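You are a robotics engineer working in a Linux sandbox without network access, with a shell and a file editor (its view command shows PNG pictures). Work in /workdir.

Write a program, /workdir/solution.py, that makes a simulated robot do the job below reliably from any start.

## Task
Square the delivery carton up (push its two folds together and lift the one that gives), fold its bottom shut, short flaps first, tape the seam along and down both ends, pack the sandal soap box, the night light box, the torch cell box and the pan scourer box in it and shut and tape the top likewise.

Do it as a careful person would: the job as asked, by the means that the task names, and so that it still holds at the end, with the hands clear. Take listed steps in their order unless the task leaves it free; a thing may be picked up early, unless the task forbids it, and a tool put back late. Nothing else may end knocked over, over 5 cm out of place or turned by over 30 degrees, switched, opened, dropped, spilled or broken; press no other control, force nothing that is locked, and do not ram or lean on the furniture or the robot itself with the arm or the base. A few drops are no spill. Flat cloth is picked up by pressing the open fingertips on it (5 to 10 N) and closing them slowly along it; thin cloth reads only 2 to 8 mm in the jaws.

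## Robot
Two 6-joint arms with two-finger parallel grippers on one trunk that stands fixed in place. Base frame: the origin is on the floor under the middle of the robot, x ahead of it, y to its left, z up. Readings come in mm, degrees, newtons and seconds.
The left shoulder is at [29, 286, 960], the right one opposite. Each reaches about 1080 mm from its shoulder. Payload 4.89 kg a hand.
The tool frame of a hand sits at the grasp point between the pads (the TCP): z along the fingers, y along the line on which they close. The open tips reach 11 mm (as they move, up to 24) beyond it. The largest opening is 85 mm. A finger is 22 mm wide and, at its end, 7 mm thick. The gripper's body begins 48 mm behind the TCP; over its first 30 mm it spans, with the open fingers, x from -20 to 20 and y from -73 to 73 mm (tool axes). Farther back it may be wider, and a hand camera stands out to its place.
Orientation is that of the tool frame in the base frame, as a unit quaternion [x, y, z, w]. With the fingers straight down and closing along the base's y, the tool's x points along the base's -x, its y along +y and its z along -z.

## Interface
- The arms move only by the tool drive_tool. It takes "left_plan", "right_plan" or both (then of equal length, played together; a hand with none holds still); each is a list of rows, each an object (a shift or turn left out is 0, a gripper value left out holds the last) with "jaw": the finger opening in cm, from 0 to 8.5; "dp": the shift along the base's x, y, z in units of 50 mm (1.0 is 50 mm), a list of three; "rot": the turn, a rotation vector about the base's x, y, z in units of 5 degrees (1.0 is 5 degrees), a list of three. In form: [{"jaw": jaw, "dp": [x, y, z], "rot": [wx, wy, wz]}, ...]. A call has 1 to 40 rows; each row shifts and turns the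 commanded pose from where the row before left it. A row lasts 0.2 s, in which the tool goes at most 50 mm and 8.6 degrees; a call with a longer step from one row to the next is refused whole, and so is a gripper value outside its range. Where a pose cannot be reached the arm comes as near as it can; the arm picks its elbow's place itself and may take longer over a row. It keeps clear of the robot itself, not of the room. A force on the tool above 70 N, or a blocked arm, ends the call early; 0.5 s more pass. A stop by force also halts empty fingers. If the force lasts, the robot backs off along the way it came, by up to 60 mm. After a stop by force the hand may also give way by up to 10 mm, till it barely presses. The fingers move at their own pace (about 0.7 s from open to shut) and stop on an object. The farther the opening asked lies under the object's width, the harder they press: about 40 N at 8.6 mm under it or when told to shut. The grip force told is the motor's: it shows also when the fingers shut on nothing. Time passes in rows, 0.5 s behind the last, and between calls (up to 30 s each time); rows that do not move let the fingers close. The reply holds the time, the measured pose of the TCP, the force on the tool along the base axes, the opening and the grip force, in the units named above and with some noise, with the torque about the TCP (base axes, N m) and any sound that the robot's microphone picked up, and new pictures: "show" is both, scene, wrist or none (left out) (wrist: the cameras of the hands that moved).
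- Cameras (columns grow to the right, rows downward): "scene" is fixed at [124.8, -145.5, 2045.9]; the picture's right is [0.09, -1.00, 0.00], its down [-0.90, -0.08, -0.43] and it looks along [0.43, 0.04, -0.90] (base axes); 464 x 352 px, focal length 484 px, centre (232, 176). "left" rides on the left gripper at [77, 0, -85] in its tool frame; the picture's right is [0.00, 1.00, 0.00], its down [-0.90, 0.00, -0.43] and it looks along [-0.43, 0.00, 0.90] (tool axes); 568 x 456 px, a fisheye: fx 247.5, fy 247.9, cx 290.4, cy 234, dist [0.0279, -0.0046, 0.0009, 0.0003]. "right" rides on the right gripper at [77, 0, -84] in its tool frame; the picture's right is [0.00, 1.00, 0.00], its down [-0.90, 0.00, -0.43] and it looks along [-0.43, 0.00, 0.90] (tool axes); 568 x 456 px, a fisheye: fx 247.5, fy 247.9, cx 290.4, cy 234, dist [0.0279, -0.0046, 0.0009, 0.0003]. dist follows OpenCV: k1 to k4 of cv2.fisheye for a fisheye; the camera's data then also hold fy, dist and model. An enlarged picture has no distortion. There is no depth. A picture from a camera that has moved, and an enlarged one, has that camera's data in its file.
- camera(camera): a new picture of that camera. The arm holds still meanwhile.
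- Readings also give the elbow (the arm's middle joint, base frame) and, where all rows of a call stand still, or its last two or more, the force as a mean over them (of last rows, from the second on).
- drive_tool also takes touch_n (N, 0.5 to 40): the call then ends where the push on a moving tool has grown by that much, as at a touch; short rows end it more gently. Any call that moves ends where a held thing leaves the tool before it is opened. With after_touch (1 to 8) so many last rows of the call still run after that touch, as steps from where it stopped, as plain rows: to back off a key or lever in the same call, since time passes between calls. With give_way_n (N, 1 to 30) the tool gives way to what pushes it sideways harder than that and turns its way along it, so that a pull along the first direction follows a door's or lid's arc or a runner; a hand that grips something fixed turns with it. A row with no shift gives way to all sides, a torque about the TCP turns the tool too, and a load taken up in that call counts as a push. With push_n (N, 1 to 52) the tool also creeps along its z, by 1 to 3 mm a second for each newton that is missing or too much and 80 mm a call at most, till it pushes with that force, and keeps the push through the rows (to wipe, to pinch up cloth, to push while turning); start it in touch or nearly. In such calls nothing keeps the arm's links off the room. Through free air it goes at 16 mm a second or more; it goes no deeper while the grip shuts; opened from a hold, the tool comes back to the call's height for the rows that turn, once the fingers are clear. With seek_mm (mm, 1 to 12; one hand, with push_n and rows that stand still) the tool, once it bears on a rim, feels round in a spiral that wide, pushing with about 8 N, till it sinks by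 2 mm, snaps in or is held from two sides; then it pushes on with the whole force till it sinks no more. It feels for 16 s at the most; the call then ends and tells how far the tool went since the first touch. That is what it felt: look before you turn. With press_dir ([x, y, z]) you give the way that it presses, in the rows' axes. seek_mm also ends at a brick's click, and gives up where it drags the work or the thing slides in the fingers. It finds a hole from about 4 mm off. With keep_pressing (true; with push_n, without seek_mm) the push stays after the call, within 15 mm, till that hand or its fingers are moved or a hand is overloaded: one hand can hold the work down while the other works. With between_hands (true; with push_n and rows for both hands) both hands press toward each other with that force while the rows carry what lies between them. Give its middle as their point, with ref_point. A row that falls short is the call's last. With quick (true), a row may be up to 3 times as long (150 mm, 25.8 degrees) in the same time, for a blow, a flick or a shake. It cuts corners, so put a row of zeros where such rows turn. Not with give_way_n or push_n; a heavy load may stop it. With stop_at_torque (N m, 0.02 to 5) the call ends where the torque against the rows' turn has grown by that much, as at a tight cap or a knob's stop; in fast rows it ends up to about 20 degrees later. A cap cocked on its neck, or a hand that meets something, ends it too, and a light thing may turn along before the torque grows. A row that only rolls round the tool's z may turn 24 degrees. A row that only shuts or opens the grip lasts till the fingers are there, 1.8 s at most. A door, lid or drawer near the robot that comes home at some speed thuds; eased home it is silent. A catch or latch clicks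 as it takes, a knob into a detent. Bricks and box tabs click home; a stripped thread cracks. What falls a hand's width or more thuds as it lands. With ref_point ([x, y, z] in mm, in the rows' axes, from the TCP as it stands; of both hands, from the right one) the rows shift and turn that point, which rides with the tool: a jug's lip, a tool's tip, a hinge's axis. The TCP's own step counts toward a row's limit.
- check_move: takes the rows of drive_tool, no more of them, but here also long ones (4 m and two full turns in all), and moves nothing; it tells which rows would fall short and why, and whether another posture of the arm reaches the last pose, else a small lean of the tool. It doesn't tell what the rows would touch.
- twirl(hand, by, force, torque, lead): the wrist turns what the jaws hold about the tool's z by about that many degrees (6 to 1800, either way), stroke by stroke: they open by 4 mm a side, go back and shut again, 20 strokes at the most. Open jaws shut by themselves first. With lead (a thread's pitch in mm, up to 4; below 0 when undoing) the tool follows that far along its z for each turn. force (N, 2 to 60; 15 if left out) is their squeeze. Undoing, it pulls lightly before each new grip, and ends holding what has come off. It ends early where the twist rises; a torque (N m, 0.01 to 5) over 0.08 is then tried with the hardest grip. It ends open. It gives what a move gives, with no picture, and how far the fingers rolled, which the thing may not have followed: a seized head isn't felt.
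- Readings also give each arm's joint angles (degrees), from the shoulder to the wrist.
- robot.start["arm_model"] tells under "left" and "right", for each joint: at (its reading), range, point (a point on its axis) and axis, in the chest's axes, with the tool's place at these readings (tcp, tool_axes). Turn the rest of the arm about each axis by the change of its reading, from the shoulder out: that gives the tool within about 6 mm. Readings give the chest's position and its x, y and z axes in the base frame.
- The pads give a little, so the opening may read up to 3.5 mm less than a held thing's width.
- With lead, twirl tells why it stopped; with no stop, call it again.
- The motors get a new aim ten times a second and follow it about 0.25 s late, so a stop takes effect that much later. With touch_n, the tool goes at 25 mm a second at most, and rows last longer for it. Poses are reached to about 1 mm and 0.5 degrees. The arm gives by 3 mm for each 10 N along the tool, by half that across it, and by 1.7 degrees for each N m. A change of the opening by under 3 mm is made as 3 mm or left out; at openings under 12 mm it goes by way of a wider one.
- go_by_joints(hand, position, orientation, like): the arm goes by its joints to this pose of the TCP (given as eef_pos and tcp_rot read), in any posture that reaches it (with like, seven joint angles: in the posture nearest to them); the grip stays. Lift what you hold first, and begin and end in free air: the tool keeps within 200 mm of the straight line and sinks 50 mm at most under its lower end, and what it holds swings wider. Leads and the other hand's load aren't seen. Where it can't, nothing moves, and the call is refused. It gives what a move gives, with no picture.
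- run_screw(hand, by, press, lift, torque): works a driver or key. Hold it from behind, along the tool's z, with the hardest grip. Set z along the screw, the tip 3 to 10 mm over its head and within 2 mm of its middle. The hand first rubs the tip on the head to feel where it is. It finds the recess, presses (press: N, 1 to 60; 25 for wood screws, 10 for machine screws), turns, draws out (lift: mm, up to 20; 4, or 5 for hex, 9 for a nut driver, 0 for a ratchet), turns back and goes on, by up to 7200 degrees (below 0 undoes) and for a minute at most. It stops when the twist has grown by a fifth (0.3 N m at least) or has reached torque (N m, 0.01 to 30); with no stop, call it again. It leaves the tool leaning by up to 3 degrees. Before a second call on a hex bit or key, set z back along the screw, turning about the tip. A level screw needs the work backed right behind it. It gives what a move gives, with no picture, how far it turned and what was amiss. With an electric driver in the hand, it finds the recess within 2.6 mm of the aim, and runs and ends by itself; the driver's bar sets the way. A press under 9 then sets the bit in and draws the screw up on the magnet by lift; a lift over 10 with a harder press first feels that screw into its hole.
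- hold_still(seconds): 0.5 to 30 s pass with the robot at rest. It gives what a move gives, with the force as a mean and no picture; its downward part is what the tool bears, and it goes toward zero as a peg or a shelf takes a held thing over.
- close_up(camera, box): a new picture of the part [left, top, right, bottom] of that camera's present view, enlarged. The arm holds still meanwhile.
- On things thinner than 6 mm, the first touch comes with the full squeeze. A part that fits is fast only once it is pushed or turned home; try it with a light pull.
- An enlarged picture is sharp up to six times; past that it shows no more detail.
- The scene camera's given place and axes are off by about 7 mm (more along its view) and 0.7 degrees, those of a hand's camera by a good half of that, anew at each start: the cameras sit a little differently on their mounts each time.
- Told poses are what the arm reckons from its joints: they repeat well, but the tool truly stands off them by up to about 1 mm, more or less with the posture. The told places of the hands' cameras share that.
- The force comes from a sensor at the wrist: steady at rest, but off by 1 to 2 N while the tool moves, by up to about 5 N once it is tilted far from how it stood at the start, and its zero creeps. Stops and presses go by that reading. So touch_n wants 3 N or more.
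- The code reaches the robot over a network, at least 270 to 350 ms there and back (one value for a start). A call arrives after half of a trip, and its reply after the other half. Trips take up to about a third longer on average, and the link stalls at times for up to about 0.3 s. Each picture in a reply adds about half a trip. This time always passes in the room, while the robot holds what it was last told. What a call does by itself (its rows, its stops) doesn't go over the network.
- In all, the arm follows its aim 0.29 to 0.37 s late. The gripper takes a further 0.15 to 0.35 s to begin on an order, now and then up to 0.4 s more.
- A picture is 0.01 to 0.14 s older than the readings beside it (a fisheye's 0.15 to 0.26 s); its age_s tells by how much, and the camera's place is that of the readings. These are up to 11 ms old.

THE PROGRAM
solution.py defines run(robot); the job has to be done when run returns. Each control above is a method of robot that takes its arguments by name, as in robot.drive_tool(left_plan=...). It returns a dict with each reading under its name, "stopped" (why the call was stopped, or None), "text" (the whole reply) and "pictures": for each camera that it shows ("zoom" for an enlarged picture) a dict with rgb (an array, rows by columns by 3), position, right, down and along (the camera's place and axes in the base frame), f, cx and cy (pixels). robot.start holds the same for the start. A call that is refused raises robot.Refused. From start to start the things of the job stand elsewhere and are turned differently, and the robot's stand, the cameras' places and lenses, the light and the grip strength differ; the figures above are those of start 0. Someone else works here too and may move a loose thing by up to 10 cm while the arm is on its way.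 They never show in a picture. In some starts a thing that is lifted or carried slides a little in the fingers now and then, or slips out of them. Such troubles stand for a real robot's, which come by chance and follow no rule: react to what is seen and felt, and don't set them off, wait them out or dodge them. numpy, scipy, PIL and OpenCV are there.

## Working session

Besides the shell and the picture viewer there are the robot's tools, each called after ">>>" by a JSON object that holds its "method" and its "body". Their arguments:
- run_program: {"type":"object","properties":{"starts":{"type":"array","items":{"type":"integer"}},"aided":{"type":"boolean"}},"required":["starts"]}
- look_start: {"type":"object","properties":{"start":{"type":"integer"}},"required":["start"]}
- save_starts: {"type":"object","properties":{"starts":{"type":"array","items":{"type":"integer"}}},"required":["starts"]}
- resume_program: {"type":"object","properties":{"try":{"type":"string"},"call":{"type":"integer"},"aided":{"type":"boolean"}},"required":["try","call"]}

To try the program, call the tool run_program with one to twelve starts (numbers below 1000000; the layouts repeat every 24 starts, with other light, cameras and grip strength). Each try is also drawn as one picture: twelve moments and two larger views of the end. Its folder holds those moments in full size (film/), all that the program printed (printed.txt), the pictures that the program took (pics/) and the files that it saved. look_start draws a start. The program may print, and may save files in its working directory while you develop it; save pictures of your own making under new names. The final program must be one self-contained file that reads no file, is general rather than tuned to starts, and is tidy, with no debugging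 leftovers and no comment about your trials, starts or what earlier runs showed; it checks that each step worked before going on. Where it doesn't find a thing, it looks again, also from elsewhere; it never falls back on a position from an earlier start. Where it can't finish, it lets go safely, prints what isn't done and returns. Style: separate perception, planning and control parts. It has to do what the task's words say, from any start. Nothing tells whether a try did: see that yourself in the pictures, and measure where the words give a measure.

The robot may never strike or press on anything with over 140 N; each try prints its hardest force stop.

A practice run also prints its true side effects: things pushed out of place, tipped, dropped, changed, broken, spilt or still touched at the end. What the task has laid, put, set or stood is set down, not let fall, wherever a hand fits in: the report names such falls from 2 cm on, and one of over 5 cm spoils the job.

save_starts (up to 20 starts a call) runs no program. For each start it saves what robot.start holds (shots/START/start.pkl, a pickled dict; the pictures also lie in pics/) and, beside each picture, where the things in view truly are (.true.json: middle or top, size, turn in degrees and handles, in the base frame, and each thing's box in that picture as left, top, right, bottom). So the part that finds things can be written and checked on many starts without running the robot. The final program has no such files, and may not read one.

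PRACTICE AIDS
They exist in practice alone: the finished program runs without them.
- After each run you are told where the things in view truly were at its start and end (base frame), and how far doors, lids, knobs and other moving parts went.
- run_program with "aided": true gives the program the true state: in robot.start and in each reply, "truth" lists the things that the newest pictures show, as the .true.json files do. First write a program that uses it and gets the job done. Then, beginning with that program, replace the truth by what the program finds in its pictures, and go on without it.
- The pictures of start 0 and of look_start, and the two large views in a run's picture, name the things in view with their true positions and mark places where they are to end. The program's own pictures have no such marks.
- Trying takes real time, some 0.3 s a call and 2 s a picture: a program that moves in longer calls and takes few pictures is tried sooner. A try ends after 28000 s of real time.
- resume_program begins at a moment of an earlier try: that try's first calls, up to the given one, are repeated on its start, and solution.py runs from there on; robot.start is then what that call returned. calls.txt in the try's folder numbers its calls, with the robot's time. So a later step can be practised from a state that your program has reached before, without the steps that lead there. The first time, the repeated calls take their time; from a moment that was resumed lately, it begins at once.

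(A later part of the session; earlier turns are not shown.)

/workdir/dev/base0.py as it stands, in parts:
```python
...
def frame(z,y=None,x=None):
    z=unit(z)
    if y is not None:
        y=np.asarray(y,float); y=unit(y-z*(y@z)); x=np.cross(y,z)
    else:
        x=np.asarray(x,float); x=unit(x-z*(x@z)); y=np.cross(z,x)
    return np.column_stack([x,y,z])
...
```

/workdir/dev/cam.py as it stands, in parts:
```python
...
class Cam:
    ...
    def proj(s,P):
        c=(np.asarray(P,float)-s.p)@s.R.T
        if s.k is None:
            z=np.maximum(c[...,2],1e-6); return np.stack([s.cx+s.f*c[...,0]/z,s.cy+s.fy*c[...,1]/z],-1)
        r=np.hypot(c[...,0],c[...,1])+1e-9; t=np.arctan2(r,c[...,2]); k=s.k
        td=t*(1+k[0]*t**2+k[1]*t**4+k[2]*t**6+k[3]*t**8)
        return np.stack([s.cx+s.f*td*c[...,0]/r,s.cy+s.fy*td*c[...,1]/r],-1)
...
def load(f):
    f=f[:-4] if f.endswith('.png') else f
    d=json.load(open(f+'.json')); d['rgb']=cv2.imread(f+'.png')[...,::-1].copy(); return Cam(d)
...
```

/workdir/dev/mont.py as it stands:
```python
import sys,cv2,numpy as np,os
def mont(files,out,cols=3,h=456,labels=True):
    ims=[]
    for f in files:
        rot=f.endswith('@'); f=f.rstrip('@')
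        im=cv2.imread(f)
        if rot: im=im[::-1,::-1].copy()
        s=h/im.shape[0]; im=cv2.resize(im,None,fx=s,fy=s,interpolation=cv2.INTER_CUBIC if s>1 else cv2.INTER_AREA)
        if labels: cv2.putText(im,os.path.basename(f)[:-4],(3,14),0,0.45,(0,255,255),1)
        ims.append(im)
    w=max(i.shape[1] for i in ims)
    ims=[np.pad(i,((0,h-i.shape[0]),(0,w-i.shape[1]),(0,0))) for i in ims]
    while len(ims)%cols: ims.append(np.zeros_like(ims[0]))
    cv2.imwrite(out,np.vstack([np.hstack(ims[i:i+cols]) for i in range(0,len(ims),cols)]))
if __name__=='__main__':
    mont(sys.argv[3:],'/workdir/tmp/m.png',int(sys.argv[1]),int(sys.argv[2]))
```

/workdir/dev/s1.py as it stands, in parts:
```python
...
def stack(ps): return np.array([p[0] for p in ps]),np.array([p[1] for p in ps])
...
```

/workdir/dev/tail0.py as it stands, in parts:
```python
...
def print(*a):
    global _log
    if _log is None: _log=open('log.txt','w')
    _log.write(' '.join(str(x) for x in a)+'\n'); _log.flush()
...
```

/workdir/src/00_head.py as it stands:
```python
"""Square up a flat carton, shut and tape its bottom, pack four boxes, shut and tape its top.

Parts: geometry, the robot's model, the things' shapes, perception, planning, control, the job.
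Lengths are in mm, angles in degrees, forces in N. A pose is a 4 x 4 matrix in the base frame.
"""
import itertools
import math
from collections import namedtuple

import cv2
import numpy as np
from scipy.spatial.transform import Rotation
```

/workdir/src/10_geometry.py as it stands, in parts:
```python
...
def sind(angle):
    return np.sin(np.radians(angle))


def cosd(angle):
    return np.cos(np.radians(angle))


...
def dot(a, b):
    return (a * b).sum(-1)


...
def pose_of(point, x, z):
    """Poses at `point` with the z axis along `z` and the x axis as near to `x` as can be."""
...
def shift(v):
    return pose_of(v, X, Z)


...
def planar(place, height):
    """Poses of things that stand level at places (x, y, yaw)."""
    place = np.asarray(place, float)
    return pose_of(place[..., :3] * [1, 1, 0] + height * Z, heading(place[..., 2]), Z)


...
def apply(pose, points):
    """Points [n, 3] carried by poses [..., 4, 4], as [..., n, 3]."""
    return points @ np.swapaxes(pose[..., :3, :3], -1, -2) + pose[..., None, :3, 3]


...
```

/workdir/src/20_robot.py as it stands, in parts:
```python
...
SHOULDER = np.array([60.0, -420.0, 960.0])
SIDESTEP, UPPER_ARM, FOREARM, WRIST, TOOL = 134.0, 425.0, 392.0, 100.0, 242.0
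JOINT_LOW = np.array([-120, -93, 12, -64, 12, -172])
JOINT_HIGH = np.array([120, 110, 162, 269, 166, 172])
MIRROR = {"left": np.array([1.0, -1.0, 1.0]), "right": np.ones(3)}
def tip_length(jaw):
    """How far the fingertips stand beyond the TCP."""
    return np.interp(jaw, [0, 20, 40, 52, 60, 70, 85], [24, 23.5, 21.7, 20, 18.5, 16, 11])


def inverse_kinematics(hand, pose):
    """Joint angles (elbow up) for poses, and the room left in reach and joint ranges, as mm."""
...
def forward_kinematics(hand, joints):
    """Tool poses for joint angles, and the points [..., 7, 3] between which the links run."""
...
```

```bash
cd /workdir; cat > dev/p1.py <<'E'
import pickle,re
exec(''.join(open('/workdir/src/'+f).read() for f in('00_head.py','10_geometry.py','20_robot.py')))
np.set_printoptions(precision=0,suppress=True,linewidth=200)
out=pickle.load(open('runs/024_start12/probe.pkl','rb'))
LINKS=[(0,1,62,60,6),(2,3,52,42,8),(3,4,42,42,3),(5,6,42,42,3)]
def hb(j):
    o=[(0,0,-k,41) for k in(258,205,165,125)]+[(0,0,-75,25),(80,0,-98,19),(55,0,-112,10),(-38,0,-100,20)]
    for s in(-1,1): o+=[(0,s*(j/2+3),tip_length(j)-8,10),(0,s*(j/2+5),-10,11),(0,s*(j/2+15),-32,15),(0,s*(42+j/7),-65,19)]
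    return np.array(o,float)
def balls(Q):
    P,pts=forward_kinematics('right',Q); C=[];r=[]
    for a,b,ra,rb,n in LINKS:
        for t in np.linspace(0,1,n): C.append(pts[:,a]*(1-t)+pts[:,b]*t); r.append(ra+(rb-ra)*t)
    h=hb(85); return np.concatenate([np.stack(C,1),apply(P,h[:,:3])],1),np.r_[r,h[:,3]]
def gap(Ca,ra,Cb,rb): return (np.linalg.norm(Ca[:,:,None]-Cb[:,None],axis=-1)-ra[:,None]-rb).min((1,2))
def cats(Q):
    C,r=balls(Q); D=C[:,9:]; d=r[9:]
    plate=(np.linalg.norm(np.maximum(np.stack([D[...,0]-175,abs(D[...,1])-540,D[...,2]-797],-1),0),axis=-1)-d).min(1)
    col=(np.hypot(np.hypot(D[...,0]-60,D[...,1]+420),np.maximum(D[...,2]-965,0))-65-d).min(1)
    up=gap(C[:,:4],r[:4],C[:,14:],r[14:]); fore=gap(C[:,6:13],r[6:13],C[:,22:],r[22:])
    return np.stack([plate,col,up,fore],1)
OK=[];BAD=[]
for Q,t in out:
    c=cats(Q); m=re.search(r'row (\d+): ([^;]*)',t)
    if m:
        k=int(re.search(r'row (\d+)',t).group(1))-1; OK.append(c[:k]); BAD.append((c[k],Q[k],m.group(2),c[k-1]))
    else: OK.append(c)
OK=np.vstack(OK); print('ok low',np.sort(OK,0)[[0,3,10,30,100]])
import collections; print(collections.Counter(b[2] for b in BAD))
for k in range(4): print(k,np.sort([b[0][k] for b in BAD if b[0].argmin()==k])[::-1][:40])
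for b in BAD:
    if b[0].min()>14: 
        C,r=balls(b[1][None]); print(b[0],b[1],C[0,13],C[0,19],C[0,29],b[2][:25])
E
python3 dev/p1.py | head -70
```

```text
ok low [[-11.  10. -42.  -4.]
 [-11.  14. -40.   0.]
 [ -8.  18. -27.  12.]
 [ -3.  28.  -6.  34.]
 [  7.  40.  16.  47.]]
Counter({"the arm would meet the robot's body": 189, 'the arm would meet the other arm': 3})
0 [ 81.  75.  75.  64.  61.  39.  27.  14.  10.   7.   5.   5.   5.   5.   5.   4.   3.   3.   3.   1.   1.  -1.  -1.  -3.  -3.  -4.  -4.  -4.  -4.  -5.  -5.  -7.  -7.  -8.  -8.  -8.  -8.  -9. -10.
 -10.]
1 [28. 25. 25. 21. 21. 18. 15. 11.]
2 [120. 104.  98.  97.  91.  84.  73.  69.  65.  63.  60.  58.  48.  48.  40.  30.  29.  29.  29.  28.  28.  28.  28.  27.  27.  26.  26.  26.  26.  26.  26.  26.  25.  25.  25.  25.  25.  24.  24.
  24.]
3 [152. 130. 121. 119. 117.  88.  73.  66.  64.  33.]
[165.  85.  19. 118.] [-83. -37. 135.  72.  96. 125.] [  84. -551. 1247.] [ 221. -624. 1204.] [ 205. -489. 1010.] the arm would meet the ro
[137.  43.  24. 138.] [ 29. -61. 159. 131.  90. 125.] [  70. -406. 1114.] [  82. -255. 1169.] [ 152. -184.  954.] the arm would meet the ro
[313. 129. 139. 117.] [-35. -61. 127.  86. 105.  85.] [  53. -407. 1323.] [ 203. -355. 1356.] [ 190. -426. 1131.] the arm would meet the ro
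[164. 115.  20. 137.] [-71. -39. 140.  64.  67. 141.] [ 106. -529. 1212.] [ 252. -561. 1150.] [ 319. -381. 1011.] the arm would meet the ro
[212.  71.  20. 120.] [-19. -47. 131.  60.  87.  51.] [ 140. -439. 1292.] [ 267. -348. 1251.] [ 139. -323. 1053.] the arm would meet the ro
[ 75. 145. 118.  84.] [ 53.  12. 143. 126. 155.  27.] [ 207. -212. 1020.] [158. -66. 971.] [ 312. -242.  930.] the arm would meet the ro
[ 78.  39.  19. 133.] [ -9. -22. 159. 143.  95. -87.] [ 165. -429. 1065.] [ 283. -319. 1074.] [ 347. -351.  849.] the arm would meet the ro
[171.  42.  22.  99.] [ 67. -51. 159. 140. 134. 119.] [  70. -378. 1107.] [ -13. -250. 1161.] [ 145. -250.  984.] the arm would meet the ro
[214. 107.  15. 118.] [-73. -37. 129.  53.  84.  80.] [ 106. -545. 1289.] [ 251. -583. 1227.] [ 213. -406. 1074.] the arm would meet the ro
[ 64. 273. 238.  88.] [  66.   33.  114.  118.  147. -137.] [237. -11. 988.] [157. 122. 940.] [298.   8. 787.] the arm would meet the ro
[170.  25.  31. 118.] [-54. -49. 139.  72.  96.  29.] [ 108. -475. 1237.] [ 266. -478. 1205.] [ 158. -441.  998.] the arm would meet the ro
[171.  89.  19. 148.] [-98. -55. 150.  82.  63. -96.] [  61. -463. 1172.] [ 174. -577. 1149.] [ 284. -593.  940.] the arm would meet the ro
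[189. 103.  15. 137.] [-39. -41. 137.  73.  74.  47.] [ 150. -485. 1239.] [ 301. -445. 1199.] [ 227. -340. 1000.] the arm would meet the ro
[189.  35.  15. 164.] [-76.  -5. 160. 151.  24. 142.] [  98. -542. 1028.] [ 246. -607. 1022.] [ 458. -520.  963.] the arm would meet the ro
[174. 118.  22. 145.] [-70. -40. 146.  64.  57. 114.] [ 103. -517. 1177.] [ 247. -543. 1110.] [ 326. -348. 1002.] the arm would meet the ro
[163. 101.  48. 134.] [-42. -51. 145.  96.  89.   8.] [ 110. -455. 1198.] [ 269. -427. 1202.] [ 242. -460.  969.] the arm would meet the ro
[225.  83. 130.  64.] [  48.  -48.  141.   68.  151. -135.] [ 106. -359. 1221.] [  73. -207. 1178.] [ 190. -355. 1036.] the arm would meet the ro
[252.  40.  22. 133.] [  26.  -56.  159.  174.   83. -101.] [  84. -401. 1108.] [  58. -272. 1203.] [ 250. -138. 1172.] the arm would meet the ro
[124.  92.  25. 151.] [-51. -23. 152.  83.  60. 114.] [ 154. -525. 1105.] [ 297. -499. 1033.] [ 295. -285.  931.] the arm would meet the ro
[103.  18.  22. 120.] [-92. -37. 145.  77.  97.  21.] [  64. -537. 1180.] [ 188. -627. 1129.] [ 120. -496.  944.] the arm would meet the ro
[238. 131.  63. 130.] [-42. -52. 134.  82.  88. -70.] [ 103. -449. 1277.] [ 262. -421. 1278.] [ 292. -459. 1046.] the arm would meet the ro
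[150.  39.  19.  92.] [ 78. -31. 159. 155. 136.  28.] [  71. -331. 1080.] [ -35. -218. 1125.] [ 164. -220.  998.] the arm would meet the ro
[190. 107.  26. 130.] [-27. -61. 141.  84.  89. 109.] [  78. -421. 1234.] [ 224. -353. 1241.] [ 208. -321. 1007.] the arm would meet the ro
[ 14. 200. 186.  86.] [ 62.  30. 129. 105. 149.  35.] [ 220. -105.  963.] [135.   7. 882.] [ 289. -171.  854.] the arm would meet the ro
[139.  37.  15. 163.] [-72.  14. 160. 151.  30. 131.] [ 112. -553.  984.] [ 262. -600.  945.] [ 445. -468.  876.] the arm would meet the ro
[116.  79.  21. 117.] [-69. -28. 139.  75.  89. -30.] [ 126. -574. 1192.] [ 273. -605. 1132.] [ 194. -506.  931.] the arm would meet the ro
[212.  38.  19. 167.] [  4. -44. 159. 138.  24. -22.] [ 118. -409. 1097.] [ 202. -276. 1135.] [ 255.  -77. 1017.] the arm would meet the ro
[321. 176. 185. 119.] [-40. -51. 129. 102. 109. -97.] [ 104. -447. 1308.] [ 255. -408. 1349.] [ 313. -547. 1167.] the arm would meet the ro
[ 93.  39.  26. 135.] [ 35.   3. 160. 206.  54.  41.] [ 169. -334. 1010.] [ 156. -188. 1078.] [190. -31. 905.] the arm would meet the ro
[169.  34.  14. 155.] [-58.   3. 160. 169.  43. 159.] [ 137. -530. 1008.] [ 298. -546. 1019.] [ 465. -436.  892.] the arm would meet the ro
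[ 41.  40.  21. 145.] [-118.  -12.  159.  125.   80.   -5.] [   8. -532. 1046.] [  76. -673. 1008.] [ 112. -595.  787.] the arm would meet the ro
[162.  77.  19. 133.] [ -33.  -55.  144.   88.   86. -112.] [ 101. -438. 1211.] [ 254. -385. 1209.] [ 305. -378.  978.] the arm would meet the ro
[ 39.  51.  59. 119.] [  -7.   51.  155.  241.   49. -157.] [ 218. -433.  875.] [ 316. -318.  931.] [ 437. -148.  821.] the arm would meet the ro
[141. 104.  19. 122.] [-59. -22. 134.  68.  86. -63.] [ 172. -591. 1207.] [ 318. -586. 1138.] [ 245. -478.  940.] the arm would meet the ro
[ 81. 395. 312.  96.] [ 64.  48.  69.  56. 112. -86.] [ 343.  182. 1065.] [250. 281. 977.] [260.  93. 833.] the arm would meet the ot
[147. 300. 269.  66.] [  58.   29.  105.   80.  149. -120.] [ 313.   -1. 1066.] [236. 117. 986.] [348. -56. 869.] the arm would meet the ro
[233.  39.  21. 164.] [   3.  -67.  159.  140.   39. -117.] [  60. -413. 1111.] [ 121. -283. 1185.] [ 237.  -84. 1130.] the arm would meet the ro
[ 89.  46.  24. 116.] [-82. -17. 137.  76. 102. -85.] [  97. -630. 1167.] [ 233. -683. 1097.] [ 166. -565.  903.] the arm would meet the ro
[170.  72.  24. 133.] [ -10.  -66.  145.   91.   88. -114.] [  57. -412. 1205.] [ 175. -304. 1226.] [ 269. -294. 1008.] the arm would meet the ro
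[155. 309. 276.  73.] [ 63.  37. 102. 141. 150.   7.] [ 286.   43. 1006.] [ 218.  189. 1010.] [417.  86. 935.] the arm would meet the ot
[158.  83.  18. 148.] [-20. -54. 150.  94.  69. -41.] [ 106. -429. 1169.] [ 243. -344. 1166.] [ 283. -305.  936.] the arm would meet the ro
[245. 163.  84. 145.] [-41. -51. 138.  84.  69. 105.] [ 109. -453. 1250.] [ 268. -422. 1246.] [ 289. -315. 1035.] the arm would meet the ro
[134.  75.  25. 131.] [-80. -43. 142.  82.  85. -55.] [  83. -513. 1210.] [ 225. -586. 1181.] [ 213. -558.  946.] the arm would meet the ro
[156. 112.  22. 156.] [-24. -47. 148.  69.  43. -45.] [ 130. -443. 1174.] [ 258. -361. 1120.] [ 255. -197.  949.] the arm would meet the ro
[127.  38.  27. 158.] [-104.  -59.  159.   96.   54.  -99.] [  62. -442. 1108.] [ 160. -570. 1101.] [ 289. -638.  915.] the arm would meet the ro
[ 33.  37.  17. 152.] [-79.  17. 160. 115.  69. 105.] [  95. -559.  975.] [ 229. -580.  886.] [ 280. -356.  828.] the arm would meet the ro
[311. 174. 130. 130.] [-40. -52. 121.  65.  78. 142.] [  90. -436. 1362.] [ 248. -402. 1353.] [ 267. -306. 1138.] the arm would meet the ro
[ 92.  36.  16. 138.] [-87. -22. 160. 142.  88. 145.] [  72. -523. 1063.] [ 204. -616. 1070.] [ 250. -602.  838.] the arm would meet the ro
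[183. 248. 215.  88.] [  52.   18.  122.  125.  147. -134.] [ 293. -113. 1069.] [ 253.   41. 1044.] [388. -71. 886.] the arm would meet the ro
[311. 190. 120. 144.] [-64. -54. 130.  67.  61. 104.] [  81. -448. 1307.] [ 239. -482. 1293.] [ 318. -363. 1104.] the arm would meet the ro
[139.  65.  18. 138.] [ 11. -62. 150.  98.  85. -23.] [  76. -410. 1170.] [ 148. -265. 1186.] [ 207. -275.  957.] the arm would meet the ro
[139.  53.  24. 160.] [-29. -40. 157. 108.  53. -13.] [ 130. -451. 1106.] [ 277. -387. 1090.] [ 305. -285.  878.] the arm would meet the ro
[196.  97.  23. 124.] [-73. -44. 133.  56.  79. -69.] [  96. -511. 1274.] [ 242. -553. 1221.] [ 241. -462. 1002.] the arm would meet the ro
[228.  43.  28. 168.] [-43. -51. 159. 106.  31.  99.] [  96. -445. 1108.] [ 256. -421. 1104.] [ 358. -238.  992.] the arm would meet the ro
[124.  41.  26. 114.] [-40.  22. 160. 206.  86.  58.] [ 178. -509.  963.] [ 329. -470. 1005.] [ 371. -515.  777.] the arm would meet the ro
[289.  78. 141.  33.] [ 94. -53. 133.  41. 156.  36.] [  50. -376. 1286.] [ -82. -307. 1223.] [ 148. -350. 1193.] the arm would meet the ro
[113.  35.  15. 129.] [   7.   -9.  160.  164.   93. -153.] [ 180. -398. 1037.] [ 261. -260. 1060.] [ 332. -220.  838.] the arm would meet the ro
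[135.  93.  24. 138.] [-86. -46. 146.  93.  82.  66.] [  72. -498. 1186.] [ 205. -589. 1174.] [ 215. -517.  948.] the arm would meet the roException ignored on flushing sys.stdout:
BrokenPipeError: [Errno 32] Broken pipe
```

```bash
cd /workdir; python3 - <<'E' 2>&1 | head -60
s=open('dev/p1.py').read()
exec(s[:s.index('OK=[];BAD=[]')])
OK=[];BAD=[]
for Q,t in out:
    m=re.search(r'row (\d+): ([^;]*)',t)
    if m:
        k=int(re.search(r'row (\d+)',t).group(1))-1; OK.append(Q[:k]); 
        if 'other' not in m.group(2): BAD.append(Q[k])
    else: OK.append(Q)
OK=np.vstack(OK); BAD=np.array(BAD); c=cats(BAD)
rest=BAD[(c.min(1)>30)&(BAD[:,2]<157.5)]
def extra(Q):
    C,r=balls(Q); return gap(C[:,12:15],r[12:15],C[:,24:],r[24:]),C,r
g,C,r=extra(rest)
for q,a,b in zip(rest,g,C): print(q,round(a),'elbow',b[5],b[6],'w1',b[13],'W',b[19])
g,C,r=extra(OK); print(np.sort(g)[[0,3,10,30,100]], 'q5 ok max',np.sort(OK[:,4])[[-1,-10,-100]])
for xm in(-200,-150,-100,-50,0,50,100):
    f=lambda Q:(lambda C,r:(np.hypot(C[...,0]-xm,C[...,1])-r).min(1))(*balls(Q))
    print(xm,np.sort(f(OK))[[0,3,10]],f(rest))
E
```

```text
[-35. -61. 127.  86. 105.  85.] 110 elbow [-168.  -95. 1165.] [-243. -203. 1165.] w1 [  53. -407. 1323.] W [ 203. -355. 1356.]
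[ 53.  12. 143. 126. 155.  27.] 37 elbow [   3. -266. 1376.] [ 108. -345. 1376.] w1 [ 207. -212. 1020.] W [158. -66. 971.]
[  66.   33.  114.  118.  147. -137.] 39 elbow [  30. -152. 1316.] [ 149. -206. 1316.] w1 [237. -11. 988.] W [157. 122. 940.]
[-42. -51. 145.  96.  89.   8.] 141 elbow [ -95.  -97. 1228.] [-182. -195. 1228.] w1 [ 110. -455. 1198.] W [ 269. -427. 1202.]
[  48.  -48.  141.   68.  151. -135.] 32 elbow [-254. -560. 1245.] [-157. -648. 1245.] w1 [ 106. -359. 1221.] W [  73. -207. 1178.]
[-42. -52. 134.  82.  88. -70.] 112 elbow [ -99.  -93. 1220.] [-186. -191. 1220.] w1 [ 103. -449. 1277.] W [ 262. -421. 1278.]
[-40. -51. 129. 102. 109. -97.] 94 elbow [-108. -102. 1225.] [-191. -203. 1225.] w1 [ 104. -447. 1308.] W [ 255. -408. 1349.]
[  -7.   51.  155.  241.   49. -157.] 197 elbow [ 406. -326. 1226.] [ 389. -456. 1226.] w1 [ 218. -433.  875.] W [ 316. -318.  931.]
[  58.   29.  105.   80.  149. -120.] 34 elbow [  50. -175. 1333.] [ 161. -244. 1333.] w1 [ 313.   -1. 1066.] W [236. 117. 986.]
[-41. -51. 138.  84.  69. 105.] 161 elbow [-102.  -99. 1225.] [-188. -198. 1225.] w1 [ 109. -453. 1250.] W [ 268. -422. 1246.]
[-40. -52. 121.  65.  78. 142.] 147 elbow [-108. -101. 1224.] [-192. -202. 1224.] w1 [  90. -436. 1362.] W [ 248. -402. 1353.]
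[  52.   18.  122.  125.  147. -134.] 38 elbow [  31. -234. 1365.] [ 134. -315. 1365.] w1 [ 293. -113. 1069.] W [ 253.   41. 1044.]
[-64. -54. 130.  67.  61. 104.] 173 elbow [  35.  -49. 1208.] [ -83. -106. 1208.] w1 [  81. -448. 1307.] W [ 239. -482. 1293.]
[ 94. -53. 133.  41. 156.  36.] 31 elbow [ -54. -769. 1214.] [  77. -760. 1214.] w1 [  50. -376. 1286.] W [ -82. -307. 1223.]
[-54. -53. 142. 104.  81.  15.] 158 elbow [ -31.  -64. 1215.] [-136. -142. 1215.] w1 [  96. -457. 1225.] W [ 256. -460. 1251.]
[ -66.  -54.  121.   51.   85. -145.] 146 elbow [  49.  -49. 1209.] [ -71. -102. 1209.] w1 [  72. -431. 1365.] W [ 227. -468. 1338.]
[-47. -52. 130.  82.  85. 110.] 137 elbow [ -66.  -79. 1220.] [-162. -168. 1220.] w1 [  97. -450. 1301.] W [ 259. -438. 1308.]
[-52. -53. 132.  67.  73. 131.] 153 elbow [ -40.  -69. 1218.] [-143. -150. 1218.] w1 [  95. -453. 1289.] W [ 255. -451. 1267.]
[-41. -51. 120.  58.  81. -31.] 118 elbow [-101.  -99. 1226.] [-186. -198. 1226.] w1 [  90. -437. 1367.] W [ 248. -405. 1347.]
[-49. -52. 128.  78.  55. 110.] 180 elbow [ -58.  -76. 1220.] [-157. -163. 1220.] w1 [  94. -449. 1314.] W [ 256. -440. 1318.]
[ -38.  -52.  146.   98.   84. -101.] 140 elbow [-120. -104. 1219.] [-201. -207. 1219.] w1 [ 107. -448. 1192.] W [ 264. -409. 1200.]
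[-61. -57. 147. 123.  92.  88.] 130 elbow [   9.  -41. 1191.] [-106. -105. 1191.] w1 [  83. -448. 1194.] W [ 235. -460. 1249.]
[-73. -55. 133.  78.  88.  75.] 141 elbow [  87.  -47. 1204.] [ -38.  -86. 1204.] w1 [  77. -452. 1285.] W [ 229. -509. 1284.]
[-73. -55. 131.  77.  89.  92.] 133 elbow [  88.  -47. 1205.] [ -37.  -86. 1205.] w1 [  77. -450. 1298.] W [ 228. -507. 1299.]
[-47. -52. 127.  86. 100.   8.] 122 elbow [ -66.  -83. 1225.] [-162. -172. 1225.] w1 [  97. -450. 1321.] W [ 257. -435. 1338.]
[-36. -56. 133.  66.  71. 110.] 158 elbow [-146. -101. 1196.] [-223. -208. 1196.] w1 [  87. -431. 1285.] W [ 241. -385. 1266.]
[ 70.  21. 120. 117. 150.  30.] 40 elbow [ -20. -232. 1357.] [ 104. -276. 1357.] w1 [ 187.  -42. 1053.] W [  98.   86. 1013.]
[  43.  -21.  151.  150.  146. -131.] 38 elbow [-148. -427. 1356.] [ -58. -522. 1356.] w1 [ 162. -314. 1106.] W [ 142. -157. 1141.]
[-17. -13. -10.  -0.  18.] q5 ok max [158. 154. 146.]
-200 [43. 46. 54.] [ 40. 275. 215.  83. 288.  77.  78. 335. 245.  79.  76. 269. 106. 279. 103. 112.  96. 108.  80. 101.  71.  89. 132. 132.  98.  55. 220. 298.]
-150 [17. 18. 23.] [ 37. 245. 175.  52. 249.  46.  50. 301. 206.  50.  49. 236.  73. 267.  76.  76.  56.  70.  50.  59.  48.  61.  89.  90.  58.  42. 170. 273.]
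-100 [-7. -5.  4.] [ 57. 204. 140.  37. 214.  33.  42. 272. 170.  39.  41. 208.  55. 263.  34.  53.  26.  32.  39.  27.  46.  53.  54.  55.  29.  52. 120. 234.]
-50 [-21. -20. -16.] [ 88. 165. 112.  47. 185.  45.  57. 249. 141.  52.  56. 187.  38. 266.   7.  50.  21.  10.  51.  17.  65.  12.  35.  35.  24.  80.  71. 194.]
0 [-55. -50. -36.] [114. 117.  76.  76. 164.  76.  88. 232. 122.  82.  88. 146.   0. 275.  11.   9.  43.  20.  81.  36.  99. -18.  39.  40.  46. 108.  21. 158.]
50 [-40. -36. -33.] [143.  71.  28. 110. 155. 109. 119. 223. 115. 114. 118.  99.  -9. 277.  43. -11.  80.  53. 114.  73. 126.  -2.  -0.   1.  82. 139. -25. 129.]
100 [-41. -38. -36.] [171.  32. -11. 142. 157. 143. 152. 222.  72. 148. 152.  53.  22. 280.  85.  11. 116.  96. 147. 110. 158.  40. -11. -11. 118. 166.  -9. 112.]
```

```bash
cd /workdir
python3 - <<'E'
import re
s=open('/workdir/src/20_robot.py').read()
s=s.replace("JOINT_LOW = np.array([-120, -93, 12, -64, 12, -172])\nJOINT_HIGH = np.array([120, 110, 162, 269, 166, 172])","JOINT_LOW = np.array([-120, -48, 12, -64, 12, -173])\nJOINT_HIGH = np.array([120, 110, 158, 269, 145, 173])")
s+='''LINKS = [(0, 1, 62, 60, 6), (2, 3, 52, 42, 8), (3, 4, 42, 42, 3), (5, 6, 42, 42, 3)]
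LINK_MIX = np.array([np.eye(7)[a] * (1 - t) + np.eye(7)[b] * t
                     for a, b, _, _, n in LINKS for t in np.linspace(0, 1, n)])
LINK_RADII = np.concatenate([np.linspace(ra, rb, n) for _, _, ra, rb, n in LINKS])
FINGERS = slice(len(LINK_RADII) + 9, len(LINK_RADII) + 15)
Body = namedtuple("Body", "centres radii room")


def hand_balls(jaw):
    """Wrist, camera, gripper body and fingers as rows of x, y, z, radius in the tool frame."""
    balls = [(0, 0, -258, 41), (0, 0, -200, 41), (0, 0, -140, 40), (0, 0, -85, 28), (81, 0, -98, 19),
             (52, 0, -110, 14), (-37, 0, -100, 19)]
    for depth, out, radius in ((-65, 42 + jaw / 7, 20), (-32, jaw / 2 + 15, 16), (-8, jaw / 2 + 5, 12),
                               (tip_length(jaw) - 10, jaw / 2 + 3, 11)):
        balls += [(0, out, depth, radius), (0, -out, depth, radius)]
    return np.array(balls, float)


def ball_gap(a, b, part_a=slice(None), part_b=slice(None)):
    """The least gap between two bodies (or parts of them)."""
    pa, pb = a.centres[..., part_a, :], b.centres[..., part_b, :]
    squared = dot(pa, pa)[..., None] + dot(pb, pb)[..., None, :] - 2 * pa @ np.swapaxes(pb, -1, -2)
    return (np.sqrt(np.maximum(squared, 0)) - a.radii[part_a, None] - b.radii[part_b]).min((-1, -2))


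def arm_body(hand, pose, jaw, load=None):
    """The arm's balls at tool poses, and its room toward its limits and the robot's own body."""
    joints, room = inverse_kinematics(hand, pose)
    local = hand_balls(jaw) if load is None else np.vstack([hand_balls(jaw), load])
    links = LINK_MIX @ forward_kinematics(hand, joints)[1]
    body = Body(np.concatenate([links, apply(pose, local[:, :3])], -2), np.r_[LINK_RADII, local[:, 3]], None)
    x, y, z = np.moveaxis(body.centres[..., 9:, :], -1, 0)
    plate = np.hypot(np.hypot(np.maximum(x - 185, 0), np.maximum(abs(y) - 540, 0)), np.maximum(z - 797, 0))
    column = np.hypot(np.hypot(x - SHOULDER[0], abs(y) + SHOULDER[1]), np.maximum(z - 965, 0)) - 88
    trunk = (np.minimum(plate, column) - body.radii[9:]).min(-1)
    folded = ball_gap(body, body, slice(0, 4), slice(14, None)) - 22
    return body._replace(room=np.minimum.reduce([room, trunk, folded]))


'''
open('/workdir/src/20_robot.py','w').write(s)
E
cat > tmp/t.py <<'E'
exec(''.join(open('/workdir/src/'+f).read() for f in('00_head.py','10_geometry.py','20_robot.py')))
np.set_printoptions(precision=0,suppress=True,linewidth=200)
for k,g in {10:(432,-570,-6),13:(432,-586,17),15:(438,-504,10),17:(464,-641,-16),3:(439,-485,4),7:(486,-561,24),1:(490,-603,25),21:(495,-583,3),22:(936,-507,21),12:(880,-577,19),2:(651,-348,10)}.items():
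    G=planar(g,769)@shift([-94,-17,0]); o=f'{k:2d} '
    for t in(45,52,60,70,80):
        P=G@pose_of([40,0,3],[sind(t),0,cosd(t)],[cosd(t),0,-sind(t)])
        Ps=np.array([shift([0,0,h])@P for h in(0,60,120)])
        o+=f' {t}:{arm_body("right",Ps,45).room}'
        if t in(45,70): o+=f'{inverse_kinematics("right",P)[0]}'
    print(o)
E
python3 tmp/t.py
```

```text
10  45:[-73. -81. -43.][-85.  65. 172. 248.  46. 105.] 52:[-58. -54. -21.] 60:[-34. -23.   1.] 70:[-6.  5. 26.][-62.  15. 160. 187.  74. 126.] 80:[19. 31. 51.]
13  45:[ 4. 10. 27.][-84.  22. 157. 169.  46.  75.] 52:[ 8. 16. 33.] 60:[15. 25. 43.] 70:[28. 38. 57.][-66.  14. 151. 167.  70.  98.] 80:[43. 54. 73.]
15  45:[-77. -62. -25.][-81.  48. 172. 219.  45.  89.] 52:[-60. -44. -11.] 60:[-36. -21.   4.] 70:[-9.  4. 26.][-56.  13. 160. 182.  72. 115.] 80:[15. 27. 48.]
17  45:[-11. -20. -12.][-76.  49. 161. 237.  52. 130.] 52:[-4. -6.  5.] 60:[ 8. 12. 26.] 70:[30. 37. 53.][-60.  20. 151. 185.  76. 137.] 80:[54. 63. 80.]
 3  45:[-111.  -96.  -48.][-79. 106. 177. 290.  45. 100.] 52:[-84. -74. -32.] 60:[-58. -40.  -8.] 70:[-19.  -6.  16.][-52.  15. 163. 189.  74. 126.] 80:[ 7. 20. 42.]
 7  45:[29. 33. 46.][-71.  26. 151. 171.  45.  83.] 52:[34. 39. 53.] 60:[42. 49. 64.] 70:[54. 63. 79.][-56.  17. 144. 166.  70. 101.] 80:[70. 79. 95.]
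 1  45:[54. 58. 69.][-72.  26. 145. 163.  45.  79.] 52:[57. 62. 75.] 60:[63. 70. 84.] 70:[74. 82. 97.][-59.  19. 140. 161.  70.  97.] 80:[ 87.  96. 111.]
21  45:[ 2. -2.  8.][-70.  39. 158. 212.  47. 113.] 52:[ 9. 10. 23.] 60:[22. 26. 41.] 70:[41. 49. 64.][-54.  19. 148. 178.  73. 124.] 80:[63. 72. 88.]
22  45:[122. 122. 122.][-26.  57.  85. 175.  59. 142.] 52:[129. 129. 129.] 60:[133. 133. 133.] 70:[135. 135. 135.][-21.  55.  72. 142.  77. 139.] 80:[117. 111. 101.]
12  45:[143. 143. 143.][-34.  53.  93. 177.  56. 137.] 52:[149. 149. 149.] 60:[153. 153. 153.] 70:[153. 153. 153.][-28.  50.  81. 145.  76. 135.] 80:[149. 149. 142.]
 2  45:[56. 56. 56.][-19.  43. 139. 224.  70. 159.] 52:[59. 59. 59.] 60:[60. 60. 60.] 70:[59. 59. 59.][-13.  29. 130. 177.  82. 158.] 80:[55. 55. 55.]
```

```bash
cd /workdir
cat > dev/data.py <<'E'
import json,glob,pickle,cv2,numpy as np
def pic(f):
    f=f[:-4] if f.endswith('.png') else f
    d=json.load(open(f+'.json')); d['rgb']=cv2.imread(f+'.png')[...,::-1].copy(); return d
GUNS={2:(651,-348,10),3:(439,-485,4),8:(753,-519,8)}
def truth(i):
    T={}
    for f in glob.glob(f'/workdir/shots/{i}/pics/*.true.json'):
        for t in json.load(open(f))['things']: T[t['name']]=t
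    for f in glob.glob(f'/workdir/runs/023_start{i}/truth.pkl'):
        for l in pickle.load(open(f,'rb')):
            for t in l or []: T[t['name']]=t
    return T
E
cat > tmp/t.py <<'E'
import sys; sys.path.insert(0,'/workdir/dev')
from data import *; from cam import Cam
np.set_printoptions(precision=2,suppress=True,linewidth=220)
def loc(t,p):
    a=np.radians(t['yaw']); R=np.array([[np.cos(a),-np.sin(a),0],[np.sin(a),np.cos(a),0],[0,0,1]]); return np.array(t['centre'])+np.array(p,float)@R.T
def col(c,P):
    uv=c.proj(P).round().astype(int); h,w=c.rgb.shape[:2]
    ok=(uv[:,0]>0)&(uv[:,0]<w)&(uv[:,1]>0)&(uv[:,1]<h*.62)
    if ok.mean()<.5: return np.full(3,np.nan)
    m=np.median(c.rgb[uv[ok,1],uv[ok,0]].astype(float),0)+4
    return np.array([np.log(m[0]/m[1]),np.log(m[1]/m[2]),np.log(m.mean())])
rng=np.random.default_rng(0); S=lambda a,b,z,o=(0,0):np.c_[rng.uniform(-a,a,80)+o[0],rng.uniform(-b,b,80)+o[1],np.full(80,z)]
R={}
for i in range(12):
    T=truth(i); o=f'{i:2d}'
    for h in('left','right'):
      for k in(1,2,3):
        c=Cam(pic(f'/workdir/runs/023_start{i}/pics/00{k}_{h}')); C=T['delivery carton']
        tb=col(c,loc(C,S(150,10,-2,(75,150)))); o+=f' {tb}'
        items={'card':loc(C,S(150,100,8,(75,0))),'tray':loc(T['picking tray'],S(5,140,0,(70,0)))}
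        for n in T:
            if n.endswith(' box'): items[n]=loc(T[n],S(T[n]['size'][0]/2.2,T[n]['size'][1]/2.2,T[n]['size'][2]/2))
        if 'red tape gun' in T: g=T['red tape gun']; items['hub']=loc(g,S(18,18,25,(36,6))); items['handle']=loc(g,S(40,4,15,(-85,-17))); items['roll']=loc(g,S(4,15,23,(36-44,6)))
        for n,P in items.items(): R.setdefault(n,[]).append(col(c,P)-tb)
    print(o)
for n,v in R.items(): v=np.array(v); print(n,np.nanmedian(v,0),np.nanpercentile(v,5,0),np.nanpercentile(v,95,0))
E
python3 tmp/t.py 2>/dev/null
```

```text
 0 [nan nan nan] [0.01 0.17 5.43] [0.01 0.16 5.41] [0.03 0.15 5.31] [0.05 0.15 5.24] [0.04 0.15 5.23]
 1 [0.03 0.13 5.43] [0.03 0.12 5.3 ] [0.03 0.12 5.35] [0.   0.07 5.53] [0.01 0.09 5.52] [0.   0.08 5.53]
 2 [0.06 0.14 5.37] [0.06 0.14 5.4 ] [0.05 0.15 5.34] [0.03 0.15 5.26] [nan nan nan] [0.03 0.14 5.41]
 3 [0.01 0.12 5.26] [0.02 0.12 5.18] [0.01 0.12 5.26] [0.06 0.15 5.27] [0.07 0.15 5.27] [0.06 0.15 5.27]
 4 [nan nan nan] [-0.04  0.11  5.32] [-0.04  0.12  5.24] [nan nan nan] [0.07 0.2  5.16] [0.01 0.14 5.24]
 5 [0.03 0.13 5.49] [0.05 0.13 5.43] [0.   0.08 5.53] [0.02 0.15 5.36] [0.02 0.15 5.3 ] [0.02 0.15 5.4 ]
 6 [0.   0.12 5.4 ] [0.   0.11 5.51] [0.   0.08 5.53] [-0.    0.08  5.41] [-0.01  0.07  5.36] [-0.    0.07  5.41]
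 7 [0.03 0.13 5.18] [0.04 0.12 5.15] [0.03 0.12 5.16] [-0.01  0.1   5.19] [-0.01  0.09  5.2 ] [-0.01  0.09  5.14]
 8 [0.04 0.13 5.2 ] [0.04 0.13 5.24] [0.04 0.13 5.22] [0.01 0.12 5.48] [0.02 0.12 5.43] [0.   0.12 5.4 ]
 9 [nan nan nan] [0.02 0.11 5.41] [0.02 0.12 5.35] [nan nan nan] [0.04 0.13 5.36] [0.04 0.12 5.31]
10 [0.06 0.16 5.33] [nan nan nan] [0.05 0.15 5.35] [0.06 0.15 5.3 ] [0.06 0.15 5.33] [0.06 0.15 5.37]
11 [nan nan nan] [nan nan nan] [0.03 0.13 5.33] [nan nan nan] [0.02 0.12 5.38] [0.01 0.12 5.3 ]
card [ 0.13  0.18 -0.37] [ 0.12  0.16 -0.43] [ 0.15  0.2  -0.28]
tray [-0.39 -0.36 -0.98] [-0.53 -0.41 -1.23] [-0.16 -0.2  -0.77]
sandal soap box [ 0.27  0.55 -0.41] [ 0.24  0.48 -0.53] [ 0.29  0.61 -0.26]
night light box [ 0.42 -0.46 -0.61] [ 0.29 -0.54 -0.78] [ 0.52 -0.32 -0.48]
torch cell box [-0.14 -0.09 -1.17] [-0.2  -0.18 -1.41] [-0.06 -0.01 -1.  ]
pan scourer box [-0.67  0.31 -0.67] [-0.8   0.08 -0.91] [-0.3   0.38 -0.39]
hub [ 0.75 -0.08 -0.55] [ 0.42 -0.12 -0.68] [ 0.92 -0.01 -0.28]
handle [ 0.73 -0.07 -0.58] [ 0.01 -0.11 -2.8 ] [ 0.88 -0.   -0.38]
roll [ 0.3   0.41 -0.49] [ 0.06 -0.03 -1.25] [ 0.37  0.64 -0.06]
```

```bash
cd /workdir; python3 dev/mont.py 3 456 runs/023_start{0,3,11}/pics/001_left.png runs/023_start{0,3,11}/pics/001_right.png runs/023_start{5,8}/pics/004_left.png runs/023_start5/pics/004_right.png
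```

```text
[ WARN:0@0.073] global loadsave.cpp:275 findDecoder imread_('runs/023_start5/pics/004_left.png'): can't open/read file: check file path/integrity
Traceback (most recent call last):
  File "/workdir/dev/mont.py", line 16, in <module>
    mont(sys.argv[3:],'/workdir/tmp/m.png',int(sys.argv[1]),int(sys.argv[2]))
    ~~~~^^^^^^^^^^^^^^^^^^^^^^^^^^^^^^^^^^^^^^^^^^^^^^^^^^^^^^^^^^^^^^^^^^^^^
  File "/workdir/dev/mont.py", line 8, in mont
    s=h/im.shape[0]; im=cv2.resize(im,None,fx=s,fy=s,interpolation=cv2.INTER_CUBIC if s>1 else cv2.INTER_AREA)
        ^^^^^^^^
AttributeError: 'NoneType' object has no attribute 'shape'
```

View /workdir/tmp/m.png

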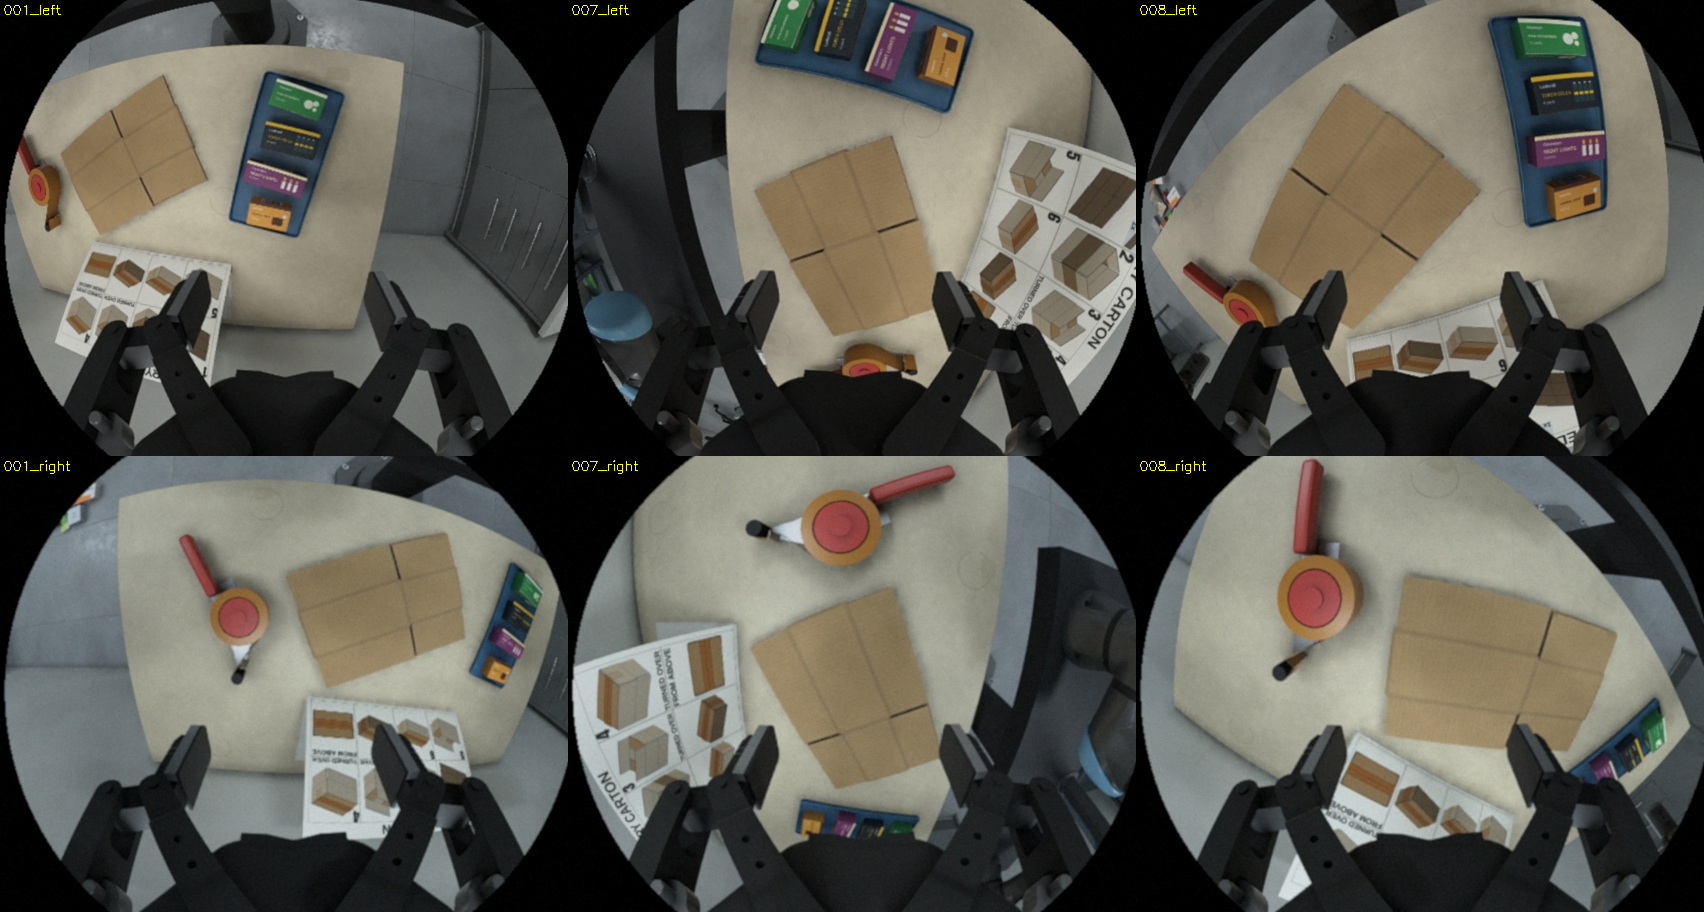

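```bash
cd /workdir; python3 dev/mont.py 3 456 runs/023_start{1,3,11}/pics/001_left.png runs/023_start{1,3,11}/pics/001_right.png runs/023_start{5,6}/pics/005_left.png runs/023_start5/pics/005_right.png
```

```text
(no output)
```

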